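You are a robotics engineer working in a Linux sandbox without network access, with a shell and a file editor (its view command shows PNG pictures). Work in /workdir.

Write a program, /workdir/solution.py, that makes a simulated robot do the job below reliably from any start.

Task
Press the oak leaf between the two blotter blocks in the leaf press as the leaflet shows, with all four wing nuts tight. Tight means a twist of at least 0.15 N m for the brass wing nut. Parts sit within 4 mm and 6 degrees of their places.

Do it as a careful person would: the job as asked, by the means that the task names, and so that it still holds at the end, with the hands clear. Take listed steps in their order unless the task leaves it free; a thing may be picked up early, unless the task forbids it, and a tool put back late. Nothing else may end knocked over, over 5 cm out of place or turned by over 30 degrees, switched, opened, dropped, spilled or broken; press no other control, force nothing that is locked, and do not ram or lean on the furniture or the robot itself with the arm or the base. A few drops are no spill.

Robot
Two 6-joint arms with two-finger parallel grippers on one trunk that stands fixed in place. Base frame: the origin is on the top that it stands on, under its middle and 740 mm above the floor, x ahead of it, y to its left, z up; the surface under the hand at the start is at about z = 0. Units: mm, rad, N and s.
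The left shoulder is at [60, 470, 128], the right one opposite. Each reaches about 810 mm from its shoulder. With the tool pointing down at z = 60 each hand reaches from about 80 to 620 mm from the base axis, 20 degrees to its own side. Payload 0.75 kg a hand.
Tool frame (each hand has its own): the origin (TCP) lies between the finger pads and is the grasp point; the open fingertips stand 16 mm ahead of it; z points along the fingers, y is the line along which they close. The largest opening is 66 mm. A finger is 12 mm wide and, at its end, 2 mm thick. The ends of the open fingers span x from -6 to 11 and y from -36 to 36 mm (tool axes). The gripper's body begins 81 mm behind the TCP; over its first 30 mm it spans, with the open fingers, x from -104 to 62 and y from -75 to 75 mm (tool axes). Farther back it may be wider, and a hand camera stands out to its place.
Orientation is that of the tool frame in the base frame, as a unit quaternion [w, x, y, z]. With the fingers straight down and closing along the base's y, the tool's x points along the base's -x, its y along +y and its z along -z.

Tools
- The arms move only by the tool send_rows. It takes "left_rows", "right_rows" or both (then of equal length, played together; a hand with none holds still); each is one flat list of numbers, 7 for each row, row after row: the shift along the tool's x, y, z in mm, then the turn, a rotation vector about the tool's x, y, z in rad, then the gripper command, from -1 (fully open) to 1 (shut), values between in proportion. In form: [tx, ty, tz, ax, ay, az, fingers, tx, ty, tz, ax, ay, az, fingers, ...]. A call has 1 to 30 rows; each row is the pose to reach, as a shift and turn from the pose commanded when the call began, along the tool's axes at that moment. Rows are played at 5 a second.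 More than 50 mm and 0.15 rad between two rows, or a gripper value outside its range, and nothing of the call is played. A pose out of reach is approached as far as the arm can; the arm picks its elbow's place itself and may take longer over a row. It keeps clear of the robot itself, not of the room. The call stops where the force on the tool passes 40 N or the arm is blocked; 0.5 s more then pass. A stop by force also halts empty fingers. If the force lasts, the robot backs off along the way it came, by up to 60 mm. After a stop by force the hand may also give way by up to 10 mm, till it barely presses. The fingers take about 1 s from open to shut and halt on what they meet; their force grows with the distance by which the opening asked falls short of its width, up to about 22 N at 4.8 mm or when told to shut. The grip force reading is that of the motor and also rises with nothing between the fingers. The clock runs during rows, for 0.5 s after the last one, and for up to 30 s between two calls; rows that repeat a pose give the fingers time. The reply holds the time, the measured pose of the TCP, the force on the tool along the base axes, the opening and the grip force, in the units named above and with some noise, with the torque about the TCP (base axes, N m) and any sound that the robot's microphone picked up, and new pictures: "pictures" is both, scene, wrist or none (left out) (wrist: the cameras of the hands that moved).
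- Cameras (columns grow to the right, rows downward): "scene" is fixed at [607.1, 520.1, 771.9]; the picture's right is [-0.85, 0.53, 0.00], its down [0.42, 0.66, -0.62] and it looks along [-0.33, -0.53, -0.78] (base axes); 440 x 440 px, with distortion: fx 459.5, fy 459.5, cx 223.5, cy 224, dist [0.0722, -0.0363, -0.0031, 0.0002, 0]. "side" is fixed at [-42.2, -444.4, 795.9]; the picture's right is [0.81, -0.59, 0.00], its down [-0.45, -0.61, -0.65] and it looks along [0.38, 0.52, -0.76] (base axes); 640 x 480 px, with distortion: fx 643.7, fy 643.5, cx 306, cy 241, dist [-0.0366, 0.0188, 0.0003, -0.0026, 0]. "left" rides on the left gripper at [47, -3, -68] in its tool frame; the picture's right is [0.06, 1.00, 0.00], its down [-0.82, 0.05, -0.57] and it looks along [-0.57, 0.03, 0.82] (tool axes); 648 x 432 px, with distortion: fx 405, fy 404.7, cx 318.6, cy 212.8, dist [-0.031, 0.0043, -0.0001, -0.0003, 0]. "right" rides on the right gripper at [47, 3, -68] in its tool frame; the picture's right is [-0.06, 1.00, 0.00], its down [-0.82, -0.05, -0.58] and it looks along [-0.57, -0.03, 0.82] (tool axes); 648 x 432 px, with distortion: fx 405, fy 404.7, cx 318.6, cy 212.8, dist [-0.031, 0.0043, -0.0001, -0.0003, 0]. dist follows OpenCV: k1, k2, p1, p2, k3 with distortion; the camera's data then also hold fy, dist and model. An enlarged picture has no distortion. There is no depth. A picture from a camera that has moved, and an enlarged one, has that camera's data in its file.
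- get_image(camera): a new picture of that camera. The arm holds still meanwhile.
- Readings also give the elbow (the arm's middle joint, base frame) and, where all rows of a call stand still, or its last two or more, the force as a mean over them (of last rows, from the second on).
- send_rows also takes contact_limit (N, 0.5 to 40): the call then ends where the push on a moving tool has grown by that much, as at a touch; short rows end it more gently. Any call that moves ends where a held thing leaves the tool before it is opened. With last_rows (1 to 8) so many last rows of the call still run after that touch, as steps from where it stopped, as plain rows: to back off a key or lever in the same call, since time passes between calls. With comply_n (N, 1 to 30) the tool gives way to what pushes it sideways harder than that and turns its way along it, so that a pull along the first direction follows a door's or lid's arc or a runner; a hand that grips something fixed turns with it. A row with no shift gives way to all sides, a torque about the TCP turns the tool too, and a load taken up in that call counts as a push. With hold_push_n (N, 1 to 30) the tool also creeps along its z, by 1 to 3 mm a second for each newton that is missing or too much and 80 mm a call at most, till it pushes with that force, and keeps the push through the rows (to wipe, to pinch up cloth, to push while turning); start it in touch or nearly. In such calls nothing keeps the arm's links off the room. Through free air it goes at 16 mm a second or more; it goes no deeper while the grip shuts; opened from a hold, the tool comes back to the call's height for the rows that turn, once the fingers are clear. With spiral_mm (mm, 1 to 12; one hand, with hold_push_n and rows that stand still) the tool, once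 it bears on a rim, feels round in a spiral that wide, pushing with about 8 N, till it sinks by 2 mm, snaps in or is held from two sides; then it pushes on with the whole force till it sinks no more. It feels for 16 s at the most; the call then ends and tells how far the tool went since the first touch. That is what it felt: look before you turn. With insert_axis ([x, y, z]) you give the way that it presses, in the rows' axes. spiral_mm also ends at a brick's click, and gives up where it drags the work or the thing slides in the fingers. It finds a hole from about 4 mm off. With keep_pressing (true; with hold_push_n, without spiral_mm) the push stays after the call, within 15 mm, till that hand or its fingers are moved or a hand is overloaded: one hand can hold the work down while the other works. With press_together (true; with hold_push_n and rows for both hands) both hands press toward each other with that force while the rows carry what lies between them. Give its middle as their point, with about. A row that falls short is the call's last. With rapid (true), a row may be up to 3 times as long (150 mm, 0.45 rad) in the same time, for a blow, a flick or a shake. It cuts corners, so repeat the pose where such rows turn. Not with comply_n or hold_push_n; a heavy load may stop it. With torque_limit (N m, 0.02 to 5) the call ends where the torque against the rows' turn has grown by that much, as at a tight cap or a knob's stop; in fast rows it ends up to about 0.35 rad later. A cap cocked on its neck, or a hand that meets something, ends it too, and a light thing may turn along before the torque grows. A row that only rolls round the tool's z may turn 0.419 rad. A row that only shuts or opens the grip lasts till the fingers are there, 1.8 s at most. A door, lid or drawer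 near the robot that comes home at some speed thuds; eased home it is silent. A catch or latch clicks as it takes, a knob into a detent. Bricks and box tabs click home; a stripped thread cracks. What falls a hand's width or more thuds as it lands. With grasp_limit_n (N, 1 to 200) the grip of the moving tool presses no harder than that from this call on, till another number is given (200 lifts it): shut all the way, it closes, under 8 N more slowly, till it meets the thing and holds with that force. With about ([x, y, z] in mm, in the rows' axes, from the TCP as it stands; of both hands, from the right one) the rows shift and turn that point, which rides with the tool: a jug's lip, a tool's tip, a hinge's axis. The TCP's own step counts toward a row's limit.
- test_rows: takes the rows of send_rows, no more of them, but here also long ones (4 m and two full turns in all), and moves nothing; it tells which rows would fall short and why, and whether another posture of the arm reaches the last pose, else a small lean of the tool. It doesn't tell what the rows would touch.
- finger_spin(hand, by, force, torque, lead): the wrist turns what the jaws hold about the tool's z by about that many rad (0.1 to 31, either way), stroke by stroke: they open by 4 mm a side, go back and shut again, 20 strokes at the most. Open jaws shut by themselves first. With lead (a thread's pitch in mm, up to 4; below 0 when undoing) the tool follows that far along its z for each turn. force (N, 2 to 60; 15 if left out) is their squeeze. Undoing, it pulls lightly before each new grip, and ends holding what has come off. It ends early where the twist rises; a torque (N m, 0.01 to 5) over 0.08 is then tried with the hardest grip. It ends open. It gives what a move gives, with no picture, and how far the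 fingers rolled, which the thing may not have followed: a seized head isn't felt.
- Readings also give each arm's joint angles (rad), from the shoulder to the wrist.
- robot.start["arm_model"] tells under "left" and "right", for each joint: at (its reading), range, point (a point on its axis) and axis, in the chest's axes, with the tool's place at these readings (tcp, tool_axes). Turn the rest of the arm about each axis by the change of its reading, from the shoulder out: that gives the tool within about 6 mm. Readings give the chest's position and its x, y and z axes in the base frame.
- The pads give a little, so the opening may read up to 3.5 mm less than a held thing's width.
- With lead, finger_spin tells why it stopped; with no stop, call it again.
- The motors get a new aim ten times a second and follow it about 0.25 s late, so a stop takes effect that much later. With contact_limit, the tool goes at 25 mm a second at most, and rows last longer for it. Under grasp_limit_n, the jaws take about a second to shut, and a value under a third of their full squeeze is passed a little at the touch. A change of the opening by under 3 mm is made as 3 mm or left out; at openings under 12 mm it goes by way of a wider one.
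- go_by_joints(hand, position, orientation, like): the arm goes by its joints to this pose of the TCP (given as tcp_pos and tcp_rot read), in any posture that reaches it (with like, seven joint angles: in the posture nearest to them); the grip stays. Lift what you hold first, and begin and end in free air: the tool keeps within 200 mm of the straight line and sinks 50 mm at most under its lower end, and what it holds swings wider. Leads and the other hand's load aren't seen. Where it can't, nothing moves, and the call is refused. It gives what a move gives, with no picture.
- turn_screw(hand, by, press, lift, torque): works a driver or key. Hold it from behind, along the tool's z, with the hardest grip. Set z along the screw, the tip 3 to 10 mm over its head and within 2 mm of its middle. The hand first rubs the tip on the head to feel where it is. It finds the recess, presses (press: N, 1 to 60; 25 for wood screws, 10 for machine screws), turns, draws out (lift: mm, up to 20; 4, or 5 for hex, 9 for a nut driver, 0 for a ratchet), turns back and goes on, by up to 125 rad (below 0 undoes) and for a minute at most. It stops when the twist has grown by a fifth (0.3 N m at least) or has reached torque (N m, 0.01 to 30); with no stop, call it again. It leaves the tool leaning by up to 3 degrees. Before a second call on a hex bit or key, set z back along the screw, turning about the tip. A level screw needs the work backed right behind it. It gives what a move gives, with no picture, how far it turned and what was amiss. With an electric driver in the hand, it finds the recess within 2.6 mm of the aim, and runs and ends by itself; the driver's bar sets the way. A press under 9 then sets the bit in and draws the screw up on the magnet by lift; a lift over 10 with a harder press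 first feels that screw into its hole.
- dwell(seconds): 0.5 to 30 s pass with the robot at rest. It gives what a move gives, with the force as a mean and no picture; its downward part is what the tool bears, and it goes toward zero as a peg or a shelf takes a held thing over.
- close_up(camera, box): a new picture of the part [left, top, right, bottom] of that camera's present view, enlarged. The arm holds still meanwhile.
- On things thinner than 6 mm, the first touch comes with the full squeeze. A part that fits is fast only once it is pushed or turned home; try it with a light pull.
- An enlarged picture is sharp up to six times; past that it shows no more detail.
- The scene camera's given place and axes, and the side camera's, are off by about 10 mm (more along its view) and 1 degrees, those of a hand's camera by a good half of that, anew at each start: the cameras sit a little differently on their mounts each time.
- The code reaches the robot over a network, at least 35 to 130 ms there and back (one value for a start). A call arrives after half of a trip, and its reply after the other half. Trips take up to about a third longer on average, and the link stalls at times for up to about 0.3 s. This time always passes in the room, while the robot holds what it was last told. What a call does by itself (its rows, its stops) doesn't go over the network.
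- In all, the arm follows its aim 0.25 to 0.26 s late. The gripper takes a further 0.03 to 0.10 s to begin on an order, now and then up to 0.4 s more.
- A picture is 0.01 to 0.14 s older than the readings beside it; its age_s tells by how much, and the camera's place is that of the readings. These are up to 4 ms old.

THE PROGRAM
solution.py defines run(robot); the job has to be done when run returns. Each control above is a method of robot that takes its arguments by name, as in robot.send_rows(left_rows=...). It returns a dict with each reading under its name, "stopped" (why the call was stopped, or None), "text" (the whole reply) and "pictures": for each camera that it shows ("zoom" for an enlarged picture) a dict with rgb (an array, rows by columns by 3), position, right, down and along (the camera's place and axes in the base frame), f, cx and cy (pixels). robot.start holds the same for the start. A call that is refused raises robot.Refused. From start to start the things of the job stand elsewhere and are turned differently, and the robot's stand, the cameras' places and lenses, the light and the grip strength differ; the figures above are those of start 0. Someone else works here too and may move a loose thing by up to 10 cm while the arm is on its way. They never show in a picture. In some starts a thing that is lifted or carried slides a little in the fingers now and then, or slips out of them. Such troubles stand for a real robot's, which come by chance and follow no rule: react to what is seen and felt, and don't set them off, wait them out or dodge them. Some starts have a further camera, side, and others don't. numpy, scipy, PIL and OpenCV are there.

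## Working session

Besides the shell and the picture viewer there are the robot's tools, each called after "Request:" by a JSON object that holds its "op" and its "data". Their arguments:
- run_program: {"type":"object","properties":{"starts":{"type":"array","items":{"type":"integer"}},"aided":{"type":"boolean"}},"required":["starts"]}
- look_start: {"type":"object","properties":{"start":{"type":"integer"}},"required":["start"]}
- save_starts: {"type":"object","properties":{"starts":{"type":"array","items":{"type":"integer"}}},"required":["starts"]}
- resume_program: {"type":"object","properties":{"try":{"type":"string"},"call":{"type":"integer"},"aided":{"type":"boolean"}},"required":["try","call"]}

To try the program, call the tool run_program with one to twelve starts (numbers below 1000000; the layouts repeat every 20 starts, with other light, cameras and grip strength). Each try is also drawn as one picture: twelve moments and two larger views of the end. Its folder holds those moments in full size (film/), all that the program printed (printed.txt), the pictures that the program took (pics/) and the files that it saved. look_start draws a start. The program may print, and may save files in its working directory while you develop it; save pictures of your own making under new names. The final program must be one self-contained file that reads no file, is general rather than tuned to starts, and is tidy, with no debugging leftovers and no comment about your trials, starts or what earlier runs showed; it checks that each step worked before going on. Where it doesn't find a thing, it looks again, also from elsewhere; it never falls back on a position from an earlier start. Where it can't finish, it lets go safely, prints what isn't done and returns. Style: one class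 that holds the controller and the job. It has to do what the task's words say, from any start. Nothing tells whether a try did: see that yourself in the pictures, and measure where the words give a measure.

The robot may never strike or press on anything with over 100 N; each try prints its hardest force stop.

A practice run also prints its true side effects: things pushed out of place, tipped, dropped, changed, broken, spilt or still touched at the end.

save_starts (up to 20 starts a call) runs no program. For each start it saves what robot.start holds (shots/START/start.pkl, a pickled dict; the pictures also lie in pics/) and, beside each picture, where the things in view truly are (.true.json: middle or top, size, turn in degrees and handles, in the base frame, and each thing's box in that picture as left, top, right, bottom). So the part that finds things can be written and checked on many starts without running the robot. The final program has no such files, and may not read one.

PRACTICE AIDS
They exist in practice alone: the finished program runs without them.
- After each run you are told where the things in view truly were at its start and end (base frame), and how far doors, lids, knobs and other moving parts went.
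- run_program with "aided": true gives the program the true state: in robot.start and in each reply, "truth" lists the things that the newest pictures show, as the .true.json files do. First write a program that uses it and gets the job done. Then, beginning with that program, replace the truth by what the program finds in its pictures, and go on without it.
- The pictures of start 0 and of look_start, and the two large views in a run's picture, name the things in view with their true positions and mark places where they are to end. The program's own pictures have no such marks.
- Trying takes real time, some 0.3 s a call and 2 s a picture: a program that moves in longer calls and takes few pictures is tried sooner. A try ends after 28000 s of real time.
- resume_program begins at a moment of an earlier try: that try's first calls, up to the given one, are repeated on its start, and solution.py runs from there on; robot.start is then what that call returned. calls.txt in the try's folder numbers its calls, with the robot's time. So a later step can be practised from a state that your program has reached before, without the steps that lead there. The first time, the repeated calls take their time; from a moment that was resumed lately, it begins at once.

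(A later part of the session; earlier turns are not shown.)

```bash
cd /workdir && sed -n 1,620p solution.py
```

```text
"""Press the oak leaf between two blotters in the leaf press and tighten its four wing nuts.

All poses are 4 x 4 matrices in the base frame, in mm and rad. The readings of the arms are off
by degrees, so the program first calibrates each arm and its camera on the press base. Every
part is then located by fitting its edges to pictures of the hand cameras.
"""
from contextlib import suppress
from copy import copy
from functools import lru_cache
from itertools import product
from types import SimpleNamespace

import cv2
import numpy as np
from numpy.linalg import inv, norm
from scipy.optimize import least_squares
from scipy.spatial.transform import Rotation

# ---------------------------------------------------------------------------------- poses


def pose(position=(0, 0, 0), rotation=np.eye(3)):
    T = np.eye(4)
    T[:3, :3], T[:3, 3] = rotation, position
    return T


def shift(x=0., y=0., z=0.):
    return pose((x, y, z))


def turn(x=0., y=0., z=0.):
    return pose(rotation=cv2.Rodrigues(np.array([x, y, z], float))[0])


def twist(six):
    """The pose with this shift and rotation vector."""
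    return shift(*six[:3]) @ turn(*six[3:])


def untwist(T):
    return np.r_[T[:3, 3], Rotation.from_matrix(T[:3, :3]).as_rotvec()]


def level(x, y, z, yaw):
    return shift(x, y, z) @ turn(z=yaw)


def yaw_of(T):
    return np.arctan2(T[1, 0] - T[0, 1], T[0, 0] + T[1, 1])


def tilt_of(T):
    return np.arccos(np.clip(T[2, 2], -1, 1))


def levelled(T):
    return level(*T[:3, 3], yaw_of(T))


def wrap(angle, period=2 * np.pi):
    return (angle + period / 2) % period - period / 2


def same_way(T, like):
    """The pose of a thing with two like ends, the way round that is closest to `like`."""
    return T if T[:3, 0] @ like[:3, 0] > 0 else T @ FLIP


def is_near(T, other, distance, angle):
    """Whether a pose lies within this distance and angle of another, along that one's axes."""
    error = untwist(inv(other) @ T)
    return np.hypot(norm(error[:3] / distance), norm(error[3:] / angle)) < 1


def apply(T, points):
    return np.asarray(points, float) @ T[:3, :3].T + T[:3, 3]


DOWN = turn(y=np.pi)  # fingers down, the camera looking along x
FLIP = turn(z=np.pi)

# ----------------------------------------------------------------------------- kinematics

JOINTS = [0, 1, 3, 4, 5, 6]  # the entries of a reading that are real joints
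SHOULDER, ROLL = np.eye(6)[[1, 5]]
LONGEST = 594.  # from the shoulder to the wrist
OPEN, SHUT = 67., -1.  # openings to ask of the fingers


def make_arm(name, start):
    """An arm's geometry with all joints at zero, and its state. Both arms count angles alike."""
    model = start["arm_model"][name]
    at, points, axes, limits = (np.array(model[key], float)[JOINTS]
                                for key in ("at", "point", "axis", "range"))
    T, home_points, signs = shift(*np.round(start["chest position"])), [], []
    for angle, point, axis in zip(at, points, axes):
        home_points.append(apply(T, point))
        signs.append(np.sign((T[:3, :3] @ axis).sum()))
        T = T @ shift(*point) @ turn(*-angle * axis / norm(axis)) @ shift(*-point)
    _, shoulder, elbow, _, wrist, _ = home_points
    return SimpleNamespace(
        name=name, side=np.sign(shoulder[1]), sign=np.array(signs), limits=np.sort(limits.T * signs, 0),
        shoulder=shoulder, upper=(elbow - shoulder) * [1, 0, 1], fore=norm(wrist - elbow),
        hand=norm(apply(T, model["tcp"]) - wrist),
        q=at * signs, command=None, offset=np.zeros(6), opening=OPEN, gap=66.,
        load=None, parked=False)


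def forward(arm, q):
    return (shift(*arm.shoulder) @ turn(z=q[0]) @ turn(y=q[1]) @ shift(*arm.upper) @ turn(y=q[2])
            @ shift(z=arm.fore) @ turn(z=q[3]) @ turn(y=q[4]) @ turn(z=q[5]) @ shift(z=arm.hand))


def stretch(arm, T):
    """The distance from the shoulder to the wrist with the tool at T."""
    return norm(T[:3, 3] - arm.hand * T[:3, 2] - arm.shoulder)


def inverse(arm, T, like, longest=np.inf):
    """The joint angles that reach T, or come closest to it, with the wrist posture of `like`."""
    d, upper = T[:3, 3] - arm.hand * T[:3, 2] - arm.shoulder, norm(arm.upper)
    span = np.clip(norm(d), 50, min(upper + arm.fore - 1e-3, longest))
    heading, lean = np.arctan2(d[1], d[0]), np.arctan2(norm(d[:2]), d[2])
    upper_lean = (lean - np.arccos((span**2 + upper**2 - arm.fore**2) / (2 * span * upper))
                  - np.arctan2(arm.upper[0], arm.upper[2]))
    fore_lean = lean + np.arccos((span**2 + arm.fore**2 - upper**2) / (2 * span * arm.fore))
    W = turn(y=-fore_lean) @ turn(z=-heading) @ T
    options = np.array([[heading, upper_lean, fore_lean - upper_lean,
                         np.arctan2(s * W[1, 2], s * W[0, 2]), s * np.arccos(min(W[2, 2], 1)),
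                         np.arctan2(s * W[2, 1], -s * W[2, 0])] for s in (1, -1)])
    return min(options, key=lambda q: norm((q - like)[3:5]))


def route(arm, q, goals, speed=1.):
    """Joint angles, a row apart, along straight lines from q through these poses."""
    path = []
    for goal in goals:
        end, origin = inverse(arm, goal, q, LONGEST + 2), forward(arm, q)[:3, 3]
        rows = max(norm(goal[:3, 3] - origin) / 28, abs(end - q).max() / .1) / speed
        for share in (1 - np.cos(np.linspace(0, np.pi, int(rows) + 3)[1:])) / 2:
            between = q + share * (end - q)
            T = pose(origin + share * (goal[:3, 3] - origin), forward(arm, between)[:3, :3])
            path.append(inverse(arm, T, between, LONGEST + 2))
        q = end
    return path


def droop(arm, q):
    """How far each joint rests from its command: the middle and half the width of the dead band."""
    lever = (apply(turn(y=q[1]), arm.upper)[0] + arm.fore * np.sin(q[1] + q[2]) - 450) / 100
    weight = arm.load.weight if arm.load else 0
    return (np.array([0, -17 - 3.8 * lever - 4 * weight, -8.5 - 2.3 * weight, 0, 0, 0]) / 1000,
            np.array([2.5, 13.5 + 3.5 * lever, 7, 3, 3, 2.5]) / 1000)


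def allowed(arm, q, margin):
    """The closest joint angles that keep this far from the joints' ends."""
    return np.clip(q, arm.limits[0] + margin, arm.limits[1] - margin)


def strain(arm, T):
    """The joint angles for T and how awkward they are, which is infinite out of reach."""
    q = inverse(arm, T, [0, 0, 0, 0, 1.5, 0])
    span = stretch(arm, T)
    if span > LONGEST or q[4] < .35 or (allowed(arm, q - arm.offset, .1) != q - arm.offset).any():
        return q, np.inf
    return q, (max(span - 550, 0) / 20)**2 + .1 * q[5]**2 + .5 * q[3]**2

# --------------------------------------------------------------------------------- vision
# A model maps the camera's place, in the part's frame, to groups of edge samples. A sample is a
# point and its tangent. A group also says what its edges look like: a "step" towards the inside,
# "any" step or a dark "line", in which mix of brightness, redness and yellowness, and how strong.

WIDE = (24, 16, 10, 6, 4, 3, 3)  # how many pixels far edges are sought in each round of a fit


def make_view(picture):
    """A picture without distortion, as brightness, redness and yellowness."""
    K = np.array([[picture["f"], 0, picture["cx"]],
                  [0, picture.get("fy", picture["f"]), picture["cy"]], [0, 0, 1]])
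    rgb = picture["rgb"]
    if "dist" in picture:
        maps = cv2.initUndistortRectifyMap(K, np.array(picture["dist"], float), None, K,
                                           rgb.shape[1::-1], cv2.CV_32FC1)
        rgb = cv2.remap(rgb, *maps, cv2.INTER_CUBIC, borderMode=cv2.BORDER_REPLICATE)
    axes = np.transpose([picture["right"], picture["down"], picture["along"]])
    log = np.log(cv2.GaussianBlur(rgb.astype(np.float32), (0, 0), .7) + 10)
    return SimpleNamespace(
        K=K, T=pose(picture["position"], Rotation.from_matrix(axes).as_matrix()),
        tones=np.dstack([log.mean(2), log[..., 0] - log[..., 1], log[..., 1] - log[..., 2]]),
        free=np.ones(rgb.shape[:2], np.uint8))


def project(view, points):
    seen = apply(inv(view.T), points)
    return seen[..., :2] / np.maximum(seen[..., 2:], 1) * np.diag(view.K)[:2] + view.K[:2, 2]


def on_plane(view, pixel, z):
    """Where the ray of this pixel comes down to the height z."""
    ray = view.T[:3, :3] @ inv(view.K) @ [*pixel, 1]
    return view.T[:3, 3] + ray * (z - view.T[2, 3]) / ray[2]


def sample(image, pixels):
    return cv2.remap(image, pixels.astype(np.float32), None, cv2.INTER_LINEAR,
                     borderMode=cv2.BORDER_REPLICATE)


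def visible(view, pixels):
    return cv2.remap(view.free, pixels.astype(np.float32), None, cv2.INTER_NEAREST) > 0


def hide(view, *bodies):
    """The view without what the convex hulls of these sets of points cover."""
    view = copy(view)
    view.free = view.free.copy()
    for points in bodies:
        hull = cv2.convexHull(project(view, points).clip(-5000, 5000).round().astype(np.int32))
        cv2.fillConvexPoly(view.free, hull, 0)
        cv2.polylines(view.free, [hull], True, 0, 7)
    return view


def along(corners, step, closed=True):
    """Edge samples along a polygon."""
    corners = np.asarray(corners, float)
    corners = np.vstack([corners, corners[:1]]) if closed else corners
    sides = np.diff(corners, axis=0)
    lengths = norm(sides, axis=1) + 1e-9
    ends = np.cumsum(lengths)
    count = max(1, round(ends[-1] / step))
    s = (np.arange(count) + .5) * ends[-1] / count
    k = np.searchsorted(ends, s)
    tangents = sides[k] / lengths[k, None]
    return np.hstack([corners[k + 1] - (ends[k] - s)[:, None] * tangents, tangents])


def rectangle(a, b, z=0.):
    return np.array([[a, b, z], [-a, b, z], [-a, -b, z], [a, -b, z]], float)


def circle(radius, z, centre=(0, 0), count=20):
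    angles = np.arange(count) * 2 * np.pi / count
    return np.c_[centre[0] + radius * np.cos(angles), centre[1] + radius * np.sin(angles),
                 np.full(count, z)]


def silhouette(solids, eye, step):
    """Edge samples around a union of convex solids, each given by its corners."""
    ahead = np.vstack(solids).mean(0) - eye
    ahead /= norm(ahead)
    right = np.cross(ahead, np.eye(3)[np.argmin(abs(ahead))])
    axes = np.array([right, np.cross(ahead, right), ahead * norm(right)]).T

    def flatten(points):
        seen = (points - eye) @ axes
        return 1000 * seen[:, :2] / seen[:, 2:]

    rims = [solid[cv2.convexHull(flatten(solid).astype(np.float32), clockwise=True,
                                 returnPoints=False)[:, 0]] for solid in solids]
    edges = []
    for rim in rims:
        samples = along(rim, step)
        for other in rims:
            if other is not rim:
                corners = flatten(other)
                sides = np.roll(corners, -1, 0) - corners
                d = flatten(samples[:, :3])[:, None] - corners
                outside = (sides[:, 0] * d[..., 1] - sides[:, 1] * d[..., 0]) / norm(sides, axis=1)
                samples = samples[outside.max(1) > 1]
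        edges.append(samples)
    return np.vstack(edges)


def find_edges(view, T, model, reach):
    """Rows of a model point, the pixel where its edge shows, the edge's normal and a weight."""
    found = []
    steps = np.arange(-reach - 3, reach + 4.)
    for samples, kind, mix, strength in model(apply(inv(T), view.T[:3, 3])):
        if not len(samples):
            continue
        pixels = project(view, apply(T, samples[:, :3]))
        tangents = project(view, apply(T, samples[:, :3] + .1 * samples[:, 3:])) - pixels
        tangents /= norm(tangents, axis=1, keepdims=True) + 1e-12
        normals = tangents[:, ::-1] * [1, -1]
        grid = pixels[:, None] + steps[:, None] * normals[:, None]
        tones = sum(sample(view.tones, grid + k * tangents[:, None]) for k in (-1, 0, 1)) / 3
        bias, tones = .75 * (tones[:, 4:-2, 0] - tones[:, 2:-4, 0]) * (kind != "line"), tones * mix
        if kind == "line":
            score = ((tones[:, 6:] + tones[:, :-6]) / 2 - tones[:, 3:-3]).sum(2)
        else:
            rise = tones[:, 4:-2] - tones[:, 2:-4]
            score = rise.sum(2) if kind == "step" else norm(rise, axis=2)
        free = visible(view, grid)
        free = free[:, 1:-5] & free[:, 5:-1]
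        peak = (score[:, 1:-1] >= score[:, 2:]) & (score[:, 1:-1] >= score[:, :-2]) & free[:, 1:-1]
        rating = np.where(peak, score[:, 1:-1], 0) * np.exp(-.5 * (steps[4:-4] / reach)**2)
        i, j = np.arange(len(samples)), 1 + rating.argmax(1)
        before, height, after = score[i, j - 1], score[i, j], score[i, j + 1]
        bend = np.minimum(before - 2 * height + after, -1e-9)
        offset = steps[3 + j] + bias[i, j] + np.clip((before - after) / 2 / bend, -.5, .5)
        weight = np.clip(height / strength - .3, 0, 1) * peak[i, j - 1]
        rows = np.c_[samples[:, :3], pixels + offset[:, None] * normals, normals, weight]
        found.append(rows[free[:, reach]])
    return np.vstack(found)


def fit(views, model, guess, spread, reaches=(16, 10, 6, 4, 3, 3), begin=None):
    """Fit a model's edges to the views. `spread` is how unsure the guess is, along its axes."""
    T, prior = guess if begin is None else begin, 1 / np.square(spread)
    for reach in reaches:
        edges = [find_edges(view, T, model, reach) for view in views]

        def misses(T):
            return np.concatenate([((project(view, apply(T, rows[:, :3])) - rows[:, 3:5])
                                    * rows[:, 5:7]).sum(1) for view, rows in zip(views, edges)])

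        strength = np.concatenate([rows[:, 7] for rows in edges])
        miss, step, away = misses(T), np.zeros(6), untwist(inv(guess) @ T)
        J = np.transpose([(misses(T @ twist(d)) - miss) / d.sum()
                          for d in np.diag([1e-2] * 3 + [1e-4] * 3)])
        for scale in np.maximum(reach / np.array([1.5, 3, 5, 5]), .6):
            weight = strength / (1 + ((miss + J @ step) / scale)**2)**2 / scale**2
            information = (J.T * weight) @ J
            step = -np.linalg.solve(information + np.diag(prior), J.T @ (weight * miss) + prior * away)
        T = T @ twist(step)
    support = strength[abs(misses(T)) < 1.3].sum()
    return SimpleNamespace(T=T, support=support, share=support / max(len(miss), 1),
                           information=information)


def best(fits):
    return max(fits, key=lambda found: found.support, default=None)


def from_above(view, z, xs, ys):
    """The view's tones on a level grid at the height z, and where they are usable."""
    X, Y = np.meshgrid(xs, ys)
    points = np.dstack([X, Y, np.full_like(X, z)])
    pixels = project(view, points)
    free = cv2.erode(visible(view, pixels).astype(np.uint8), np.ones((5, 5))) > 0
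    free &= norm(points[..., :2] - view.T[:2, 3], axis=2) < 2.2 * (view.T[2, 3] - z)
    pixel_size = norm(points.mean((0, 1)) - view.T[:3, 3]) / view.K[0, 0]
    tones = cv2.GaussianBlur(view.tones, (0, 0), max(.4 * (xs[1] - xs[0]) / pixel_size, .3))
    return cv2.GaussianBlur(sample(tones, pixels), (0, 0), .7), free


def edge_maps(tones, free, kind, mix, strength, slack):
    """How well an edge shows within `slack` cells of every cell, for 24 directions."""
    dy, dx = np.gradient(tones * np.float32(mix), axis=(0, 1))
    maps = []
    for angle in np.arange(24, dtype=np.float32) * np.float32(np.pi / 12):
        c, s = np.cos(angle), np.sin(angle)
        rise, cross = c * dx + s * dy, c * dy - s * dx
        if kind == "line":
            gy, gx = np.gradient(rise.sum(2))
            score = 6 * (c * gx + s * gy) - 4 * abs(c * gy - s * gx)
        elif kind == "step":
            score = 2 * (rise.sum(2) - abs(cross.sum(2)))
        else:
            score = 2 * (norm(rise, axis=2) - norm(cross, axis=2))
        score = cv2.dilate(np.clip(score / strength, 0, 1) * free, np.ones((2 * slack + 1,) * 2))
        maps.append(cv2.GaussianBlur(np.where(free, score, .3).astype(np.float32), (0, 0), slack))
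    return np.array(maps)


def vote(maps, samples, cell, margin):
    """How well level edge samples show when they are shifted to each cell within the margin."""
    places = (samples[:, :2] / cell).round().astype(int).clip(-margin, margin) + margin
    bins = (np.arctan2(samples[:, 3], -samples[:, 4]) * 12 / np.pi).round().astype(int) % 24
    rows, columns = np.array(maps.shape[1:]) - 2 * margin
    return sum(maps[k, j:j + rows, i:i + columns] for (i, j), k in zip(places, bins))


def candidates(view, model, point, count, period=np.pi, reach=330):
    """The level poses within reach of a point, at its height, at which a flat model shows best."""
    steps, margin = np.arange(-reach, reach, 1.5), 45
    tones, free = from_above(view, point[2], point[0] + steps, point[1] + steps)
    if not free.any():
        return []
    xs, ys = point[0] + steps[free.any(0)], point[1] + steps[free.any(1)]
    crop, yaws, votes = np.ix_(free.any(1), free.any(0)), np.arange(0, period, np.pi / 36), 0
    for samples, *look in model(np.array([0, 0, 1e4])):
        samples = samples[abs(samples[:, 2]) < 10].reshape(-1, 3)
        if len(samples):
            maps = np.pad(edge_maps(tones[crop], free[crop], *look, 2)[:, ::2, ::2],
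                          [(0, 0), (margin, margin), (margin, margin)], constant_values=.3)
            votes += np.array([vote(maps, apply(turn(z=yaw), samples).reshape(-1, 6), 3, margin)
                               for yaw in yaws])
    poses = []
    for _ in range(count):
        k, j, i = np.unravel_index(votes.argmax(), votes.shape)
        poses.append(level(xs[2 * i], ys[2 * j], point[2], yaws[k]))
        votes[abs(wrap(yaws - yaws[k], period)) < .3, max(j - 6, 0):j + 7, max(i - 6, 0):i + 7] = 0
    return poses


def slanted_candidates(view, model, point, period):
    """Likely poses of a flat model that may lean on something near a point."""
    poses, seen = [], copy(view)
    for slope, heading in [(0, 0), *product((.35, .7), np.arange(8) * np.pi / 4)]:
        plane = shift(*point) @ turn(slope * np.cos(heading), slope * np.sin(heading))
        seen.T = inv(plane) @ view.T
        poses += [plane @ T for T in candidates(seen, model, np.zeros(3), 2, period, 140)]
    return poses


def spots(view, z):
    """The places at the height z where something small and coloured shows, the clearest first."""
    xs, ys = np.arange(40, 580, 1.5), np.arange(-480, 500, 1.5)
    tones, free = from_above(view, z, xs, ys)
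    dy, dx = np.gradient(tones * np.float32([.3, .5, 1]), axis=(0, 1))
    weight = free / ((dx**2 + dy**2).sum(2) + .05**2)
    xx, yy, xy = (cv2.GaussianBlur((a * b).sum(2) * weight, (0, 0), 6)
                  for a, b in ((dx, dx), (dy, dy), (dx, dy)))
    score = xx + yy - np.hypot(xx - yy, 2 * xy)
    j, i = np.nonzero((score == cv2.dilate(score, np.ones((21, 21)))) & (score > .08))
    return [np.array([xs[i[k]], ys[j[k]], z]) for k in np.argsort(-score[j, i])]


def solid_candidates(view, model, point, poses, reach, count):
    """Those of the poses, moved sideways by up to `reach`, at which a small model shows best."""
    cell, margin = .6, 60
    steps = cell * np.arange(-round(reach / cell) - margin, round(reach / cell) + margin + 1)
    eye = view.T[:3, 3]
    tones, free = from_above(view, point[2], point[0] + steps, point[1] + steps)
    maps, rated = edge_maps(tones, free, *model(eye)[0][1:], 1), []
    for T in poses:
        samples = model(apply(inv(T), eye))[0][0]
        rays = apply(T, [samples[:, :3], samples[:, :3] + samples[:, 3:]]) - eye
        here, ahead = eye - point + rays * (point[2] - eye[2]) / rays[..., 2:]
        votes = vote(maps, np.c_[here, ahead - here], cell, margin) / len(samples)
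        j, i = np.unravel_index(votes.argmax(), votes.shape)
        rated.append((votes.max(), shift(steps[margin + i], steps[margin + j]) @ T))
    return sorted(rated, key=lambda pair: -pair[0])[:count]


def whitener(found, floor):
    """The matrix that scales the error of a fitted pose to standard deviations."""
    covariance = 9 * inv(found.information + 1e-4 * np.eye(6)) + np.diag(np.square(floor))
    return inv(np.linalg.cholesky(covariance))

# ---------------------------------------------------------------------------------- parts
# A flat part's frame lies in the middle of its top face, x along its length. A nut's frame lies
# in the middle of its boss's top face, x along its wings and z the way they point.

BOARD_TOP, BASE_TOP = 9., 30.
STUDS = rectangle(89, 39)
STUD_HEIGHT, STUD_RADIUS, HOLE_RADIUS = 41.5, 3., 3.75
PLATE_THICKNESS, BLOTTER_THICKNESS, BASE_THICKNESS = 14., 9., 21.
BOSS_RADIUS, BOSS_HEIGHT, BORE_RADIUS, WING_HALF = 7.5, 10., 3.4, 1.8
PITCH = 1.
FIRST_TURN = 5.2  # as far as the wrist can roll in one go
RUN_DOWN = 2 * np.pi * 5.6 / PITCH  # the turn that leaves a nut half a millimetre short of tight
BACKLASH = .35  # how far the fingers roll before they meet the wings
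TWIST = .33  # N m to tighten to, since the nuts take load off each other and friction adds to the reading
WING_TIP = 5.5  # the height of the flats at the wings' ends
WING = np.array([(6.9, -7), (12.2, -4.4), (17.5, 1.8), (17.9, 3.7), (17.9, 7.4), (17, 9.7),
                 (14.7, 10.8), (11, 10.8), (9.6, 9.6), (5.7, 0)])
KNOB_HEIGHT = 24.
KNOB = np.array([(16.1 * np.cos(a), KNOB_HEIGHT + 9.8 * np.sin(a)) for a in np.linspace(-1.2, 1.2, 7)])
LEAF = np.array([(-55.7, 1), (-46, 6.8), (-40, 9.6), (-34, 11), (-30, 10.3), (-28, 9), (-20, 15.5),
                 (-12.5, 19.8), (-7, 21), (-2, 19.5), (1, 16.5), (2, 14.3), (10, 21.8), (15, 25),
                 (19.5, 26.1), (24, 24.5), (28, 20), (29.8, 15.2), (35, 21), (41.5, 23.2), (47, 21),
                 (52, 15.5), (55.4, 9.5), (58, 11), (62, 9.7), (66, 5), (67.5, 0)]) * 1.01 - [5.65, 0]
LOBES = [(13.9, -1, 52), (-12.6, -1, 43), (36.3, -1, 47)]


def slab_edges(half_length, half_width, thickness, eye):
    """A slab's top edges that face away from the eye, those that face it, and its visible feet."""
    far, near = [np.zeros((0, 6))], [np.zeros((0, 6))]
    corners = rectangle(half_length, half_width)
    for a, b in zip(corners, np.roll(corners, -1, 0)):
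        (far if np.cross(b - a, eye - a)[2] > 0 else near).append(along([a, b], 4, False)[1:-1])
    near = np.vstack(near)
    return np.vstack(far), near, near - [0, 0, thickness, 0, 0, 0]


def stud_edges(eye, lowest):
    sides = []
    for stud in STUDS:
        aside = np.cross([0, 0, 1], eye - stud)
        aside *= STUD_RADIUS / norm(aside)
        low, high = stud + [0, 0, lowest], stud + [0, 0, STUD_HEIGHT - 2]
        sides += [along([low + aside, high + aside], 3, False),
                  along([high - aside, low - aside], 3, False)]
    return np.vstack(sides)


def base_model(eye):
    far, _, _ = slab_edges(105, 55, BASE_THICKNESS, eye)
    return [(along(rectangle(76.2, 30.3), 4), "line", (1, 0, 0), .06),
            (far, "step", (0, 1, 0), .03), (stud_edges(eye, 6), "any", (.1, 1, 1), .07)]


def blotter_model(eye):
    far, near, feet = slab_edges(74, 28, BLOTTER_THICKNESS, eye)
    return [(far, "step", (1, -.5, -.5), .15), (near, "step", (1, 0, 0), .08),
            (feet, "step", (.3, -1, -1), .15)]


def leaf_model(eye):
    outline = np.vstack([LEAF * [1, -1], LEAF[-2::-1]])
    edges = along(np.c_[outline, np.full(len(outline), -.5)], 2)
    return [(edges[::2], "step", (0, 1, .3), .08), (edges[1::2], "any", (.5, 1, 1), .07)]


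def plate_model(eye):
    far, near, feet = slab_edges(105, 55, PLATE_THICKNESS, eye)
    holes = np.vstack([along(circle(HOLE_RADIUS, 0, stud), 1.6) for stud in STUDS])
    return [(far, "any", (.5, 1, 1), .05), (near, "step", (1, 0, 0), .08), (feet, "any", (1, 0, 0), .07),
            (holes, "step", (-1, 0, 0), .25), (knob_edges(eye), "any", (.5, 1, 1), .15)]


def knob_edges(eye):
    return silhouette([np.vstack([circle(*ring) for ring in KNOB])], eye, 3)


def stud_model(eye):
    """A stud above the top plate, in the frame of its tip."""
    stud = np.vstack([circle(STUD_RADIUS, -.4), circle(STUD_RADIUS, -7)])
    return [(silhouette([stud], eye, .8), "step", (.2, -1, -1), .08)]


def nut_solids():
    boss = np.vstack([circle(BOSS_RADIUS, 0), circle(BOSS_RADIUS, -BOSS_HEIGHT)])
    wing = np.vstack([np.insert(WING, 1, y, axis=1) for y in (WING_HALF, -WING_HALF)])
    return [boss, wing, wing * [-1, 1, 1]]


NUT = nut_solids()
NUT_POINTS = np.vstack(NUT)


def nut_model(eye):
    edges, rise = [silhouette(NUT, eye, 1.2)], eye[2] / norm(eye)
    if rise > .6 or rise < -.4:
        edges.append(along(circle(BORE_RADIUS, 0 if rise > 0 else -BOSS_HEIGHT), 1.2))
    return [(np.vstack(edges), "any", (.6, 1, 1), .15)]


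def nut_poses(x, y, floor):
    """The ways in which a nut can stand or lie around this point."""
    poses = [level(x, y, floor + BOSS_HEIGHT, yaw) for yaw in np.arange(18) * np.pi / 18]
    for pitch, height in ((90, 7.3), (110, 6.8)):
        poses += [level(x, y, floor + height, yaw) @ turn(x=np.radians(pitch))
                  for yaw in np.arange(30) * np.pi / 15]
    return poses


def finger_model(gap):
    """The outline of the fingers' ends, in the tool frame, as the hand's own camera sees it."""
    corners = np.array([[16.8, 16.5, -19], [9.6, 1.65, 16], [9.6, 0, 16], [-.4, 0, 16],
                        [-13.1, 3.5, -19]]) + [0, gap / 2, 0]
    samples = np.vstack([along(corners, 1.2, False), along(corners[::-1] * [1, -1, 1], 1.2, False)])
    return lambda eye: [(samples, "step", (-1, 0, 0), .15)]


def box_points(half_length, half_width, thickness):
    rim = along(rectangle(half_length, half_width), 20)[:, :3]
    rim = np.vstack([rim, rectangle(half_length, half_width)])
    return np.vstack([rim, rim - [0, 0, thickness]])


def make_part(name, model, points, handles, squeeze, weight=0., **more):
    """`points` span its body. A handle is a place to grip it: x, z and the width there."""
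    return SimpleNamespace(name=name, model=model, points=points, thickness=-points[:, 2].min(),
                           handles=handles, squeeze=squeeze, weight=weight,
                           T=None, home=None, tried=[], misses=0, **more)


def tries(part, point):
    """How often the fingers came to this point of a part in vain."""
    return sum(norm(point - other) < 12 for other in part.tried)


def make_blotter(name):
    return make_part(name, blotter_model, box_points(74, 28, BLOTTER_THICKNESS),
                     [(x, -2, 56) for x in (0, -22, 22, -44, 44)], 10,
                     rest=30, period=np.pi, depth=4.5, tolerance=1.5)


def make_leaf():
    return make_part("leaf", leaf_model, box_points(62, 26, 2), LOBES, 10,
                     rest=23, period=2 * np.pi, depth=5.5, tolerance=2)


def make_plate():
    return make_part("top plate", plate_model, box_points(105, 55, PLATE_THICKNESS),
                     [(0, KNOB_HEIGHT, 31)], 200, 1.4, rest=33, period=np.pi, depth=9)


def make_nut(T):
    nut = make_part("wing nut", nut_model, NUT_POINTS, [], 15)
    nut.T = T
    return nut


def make_grip(T, width, push=0, side=0, rough=False):
    """The tool's pose in a part's frame, the part's width there, how far to press the fingers on
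    the ground, from which side a grip on the faces comes, and whether the part may turn in it."""
    return SimpleNamespace(T=T, width=width, opening=np.clip(width + (7 if push else 11), 24, OPEN),
                           push=push, side=side, rough=rough)


def grasp(point, yaw, lean, depth, aside=3.):
    """The tool's pose with a point `depth` behind the fingers' ends and `aside` towards the camera."""
    return level(*point, yaw) @ DOWN @ turn(y=lean) @ shift(-aside, 0, depth - 16)


def tip_grips(T, pitches=range(-120, 91, 10)):
    """The grips on the wing tips of a nut at T, turned about the wings, each with how bad it is."""
    hold = (4.5, 3) if tilt_of(T) > .8 else (6.5, 1)
    return [(make_grip(grasp((0, 0, WING_TIP), yaw, np.radians(pitch), *hold), 2 * WING[:, 0].max()),
             (pitch / (45 if pitch < 0 else 30))**2 + 8 * (not -100 <= pitch <= 70))
            for yaw in (np.pi / 2, -np.pi / 2) for pitch in pitches]
```

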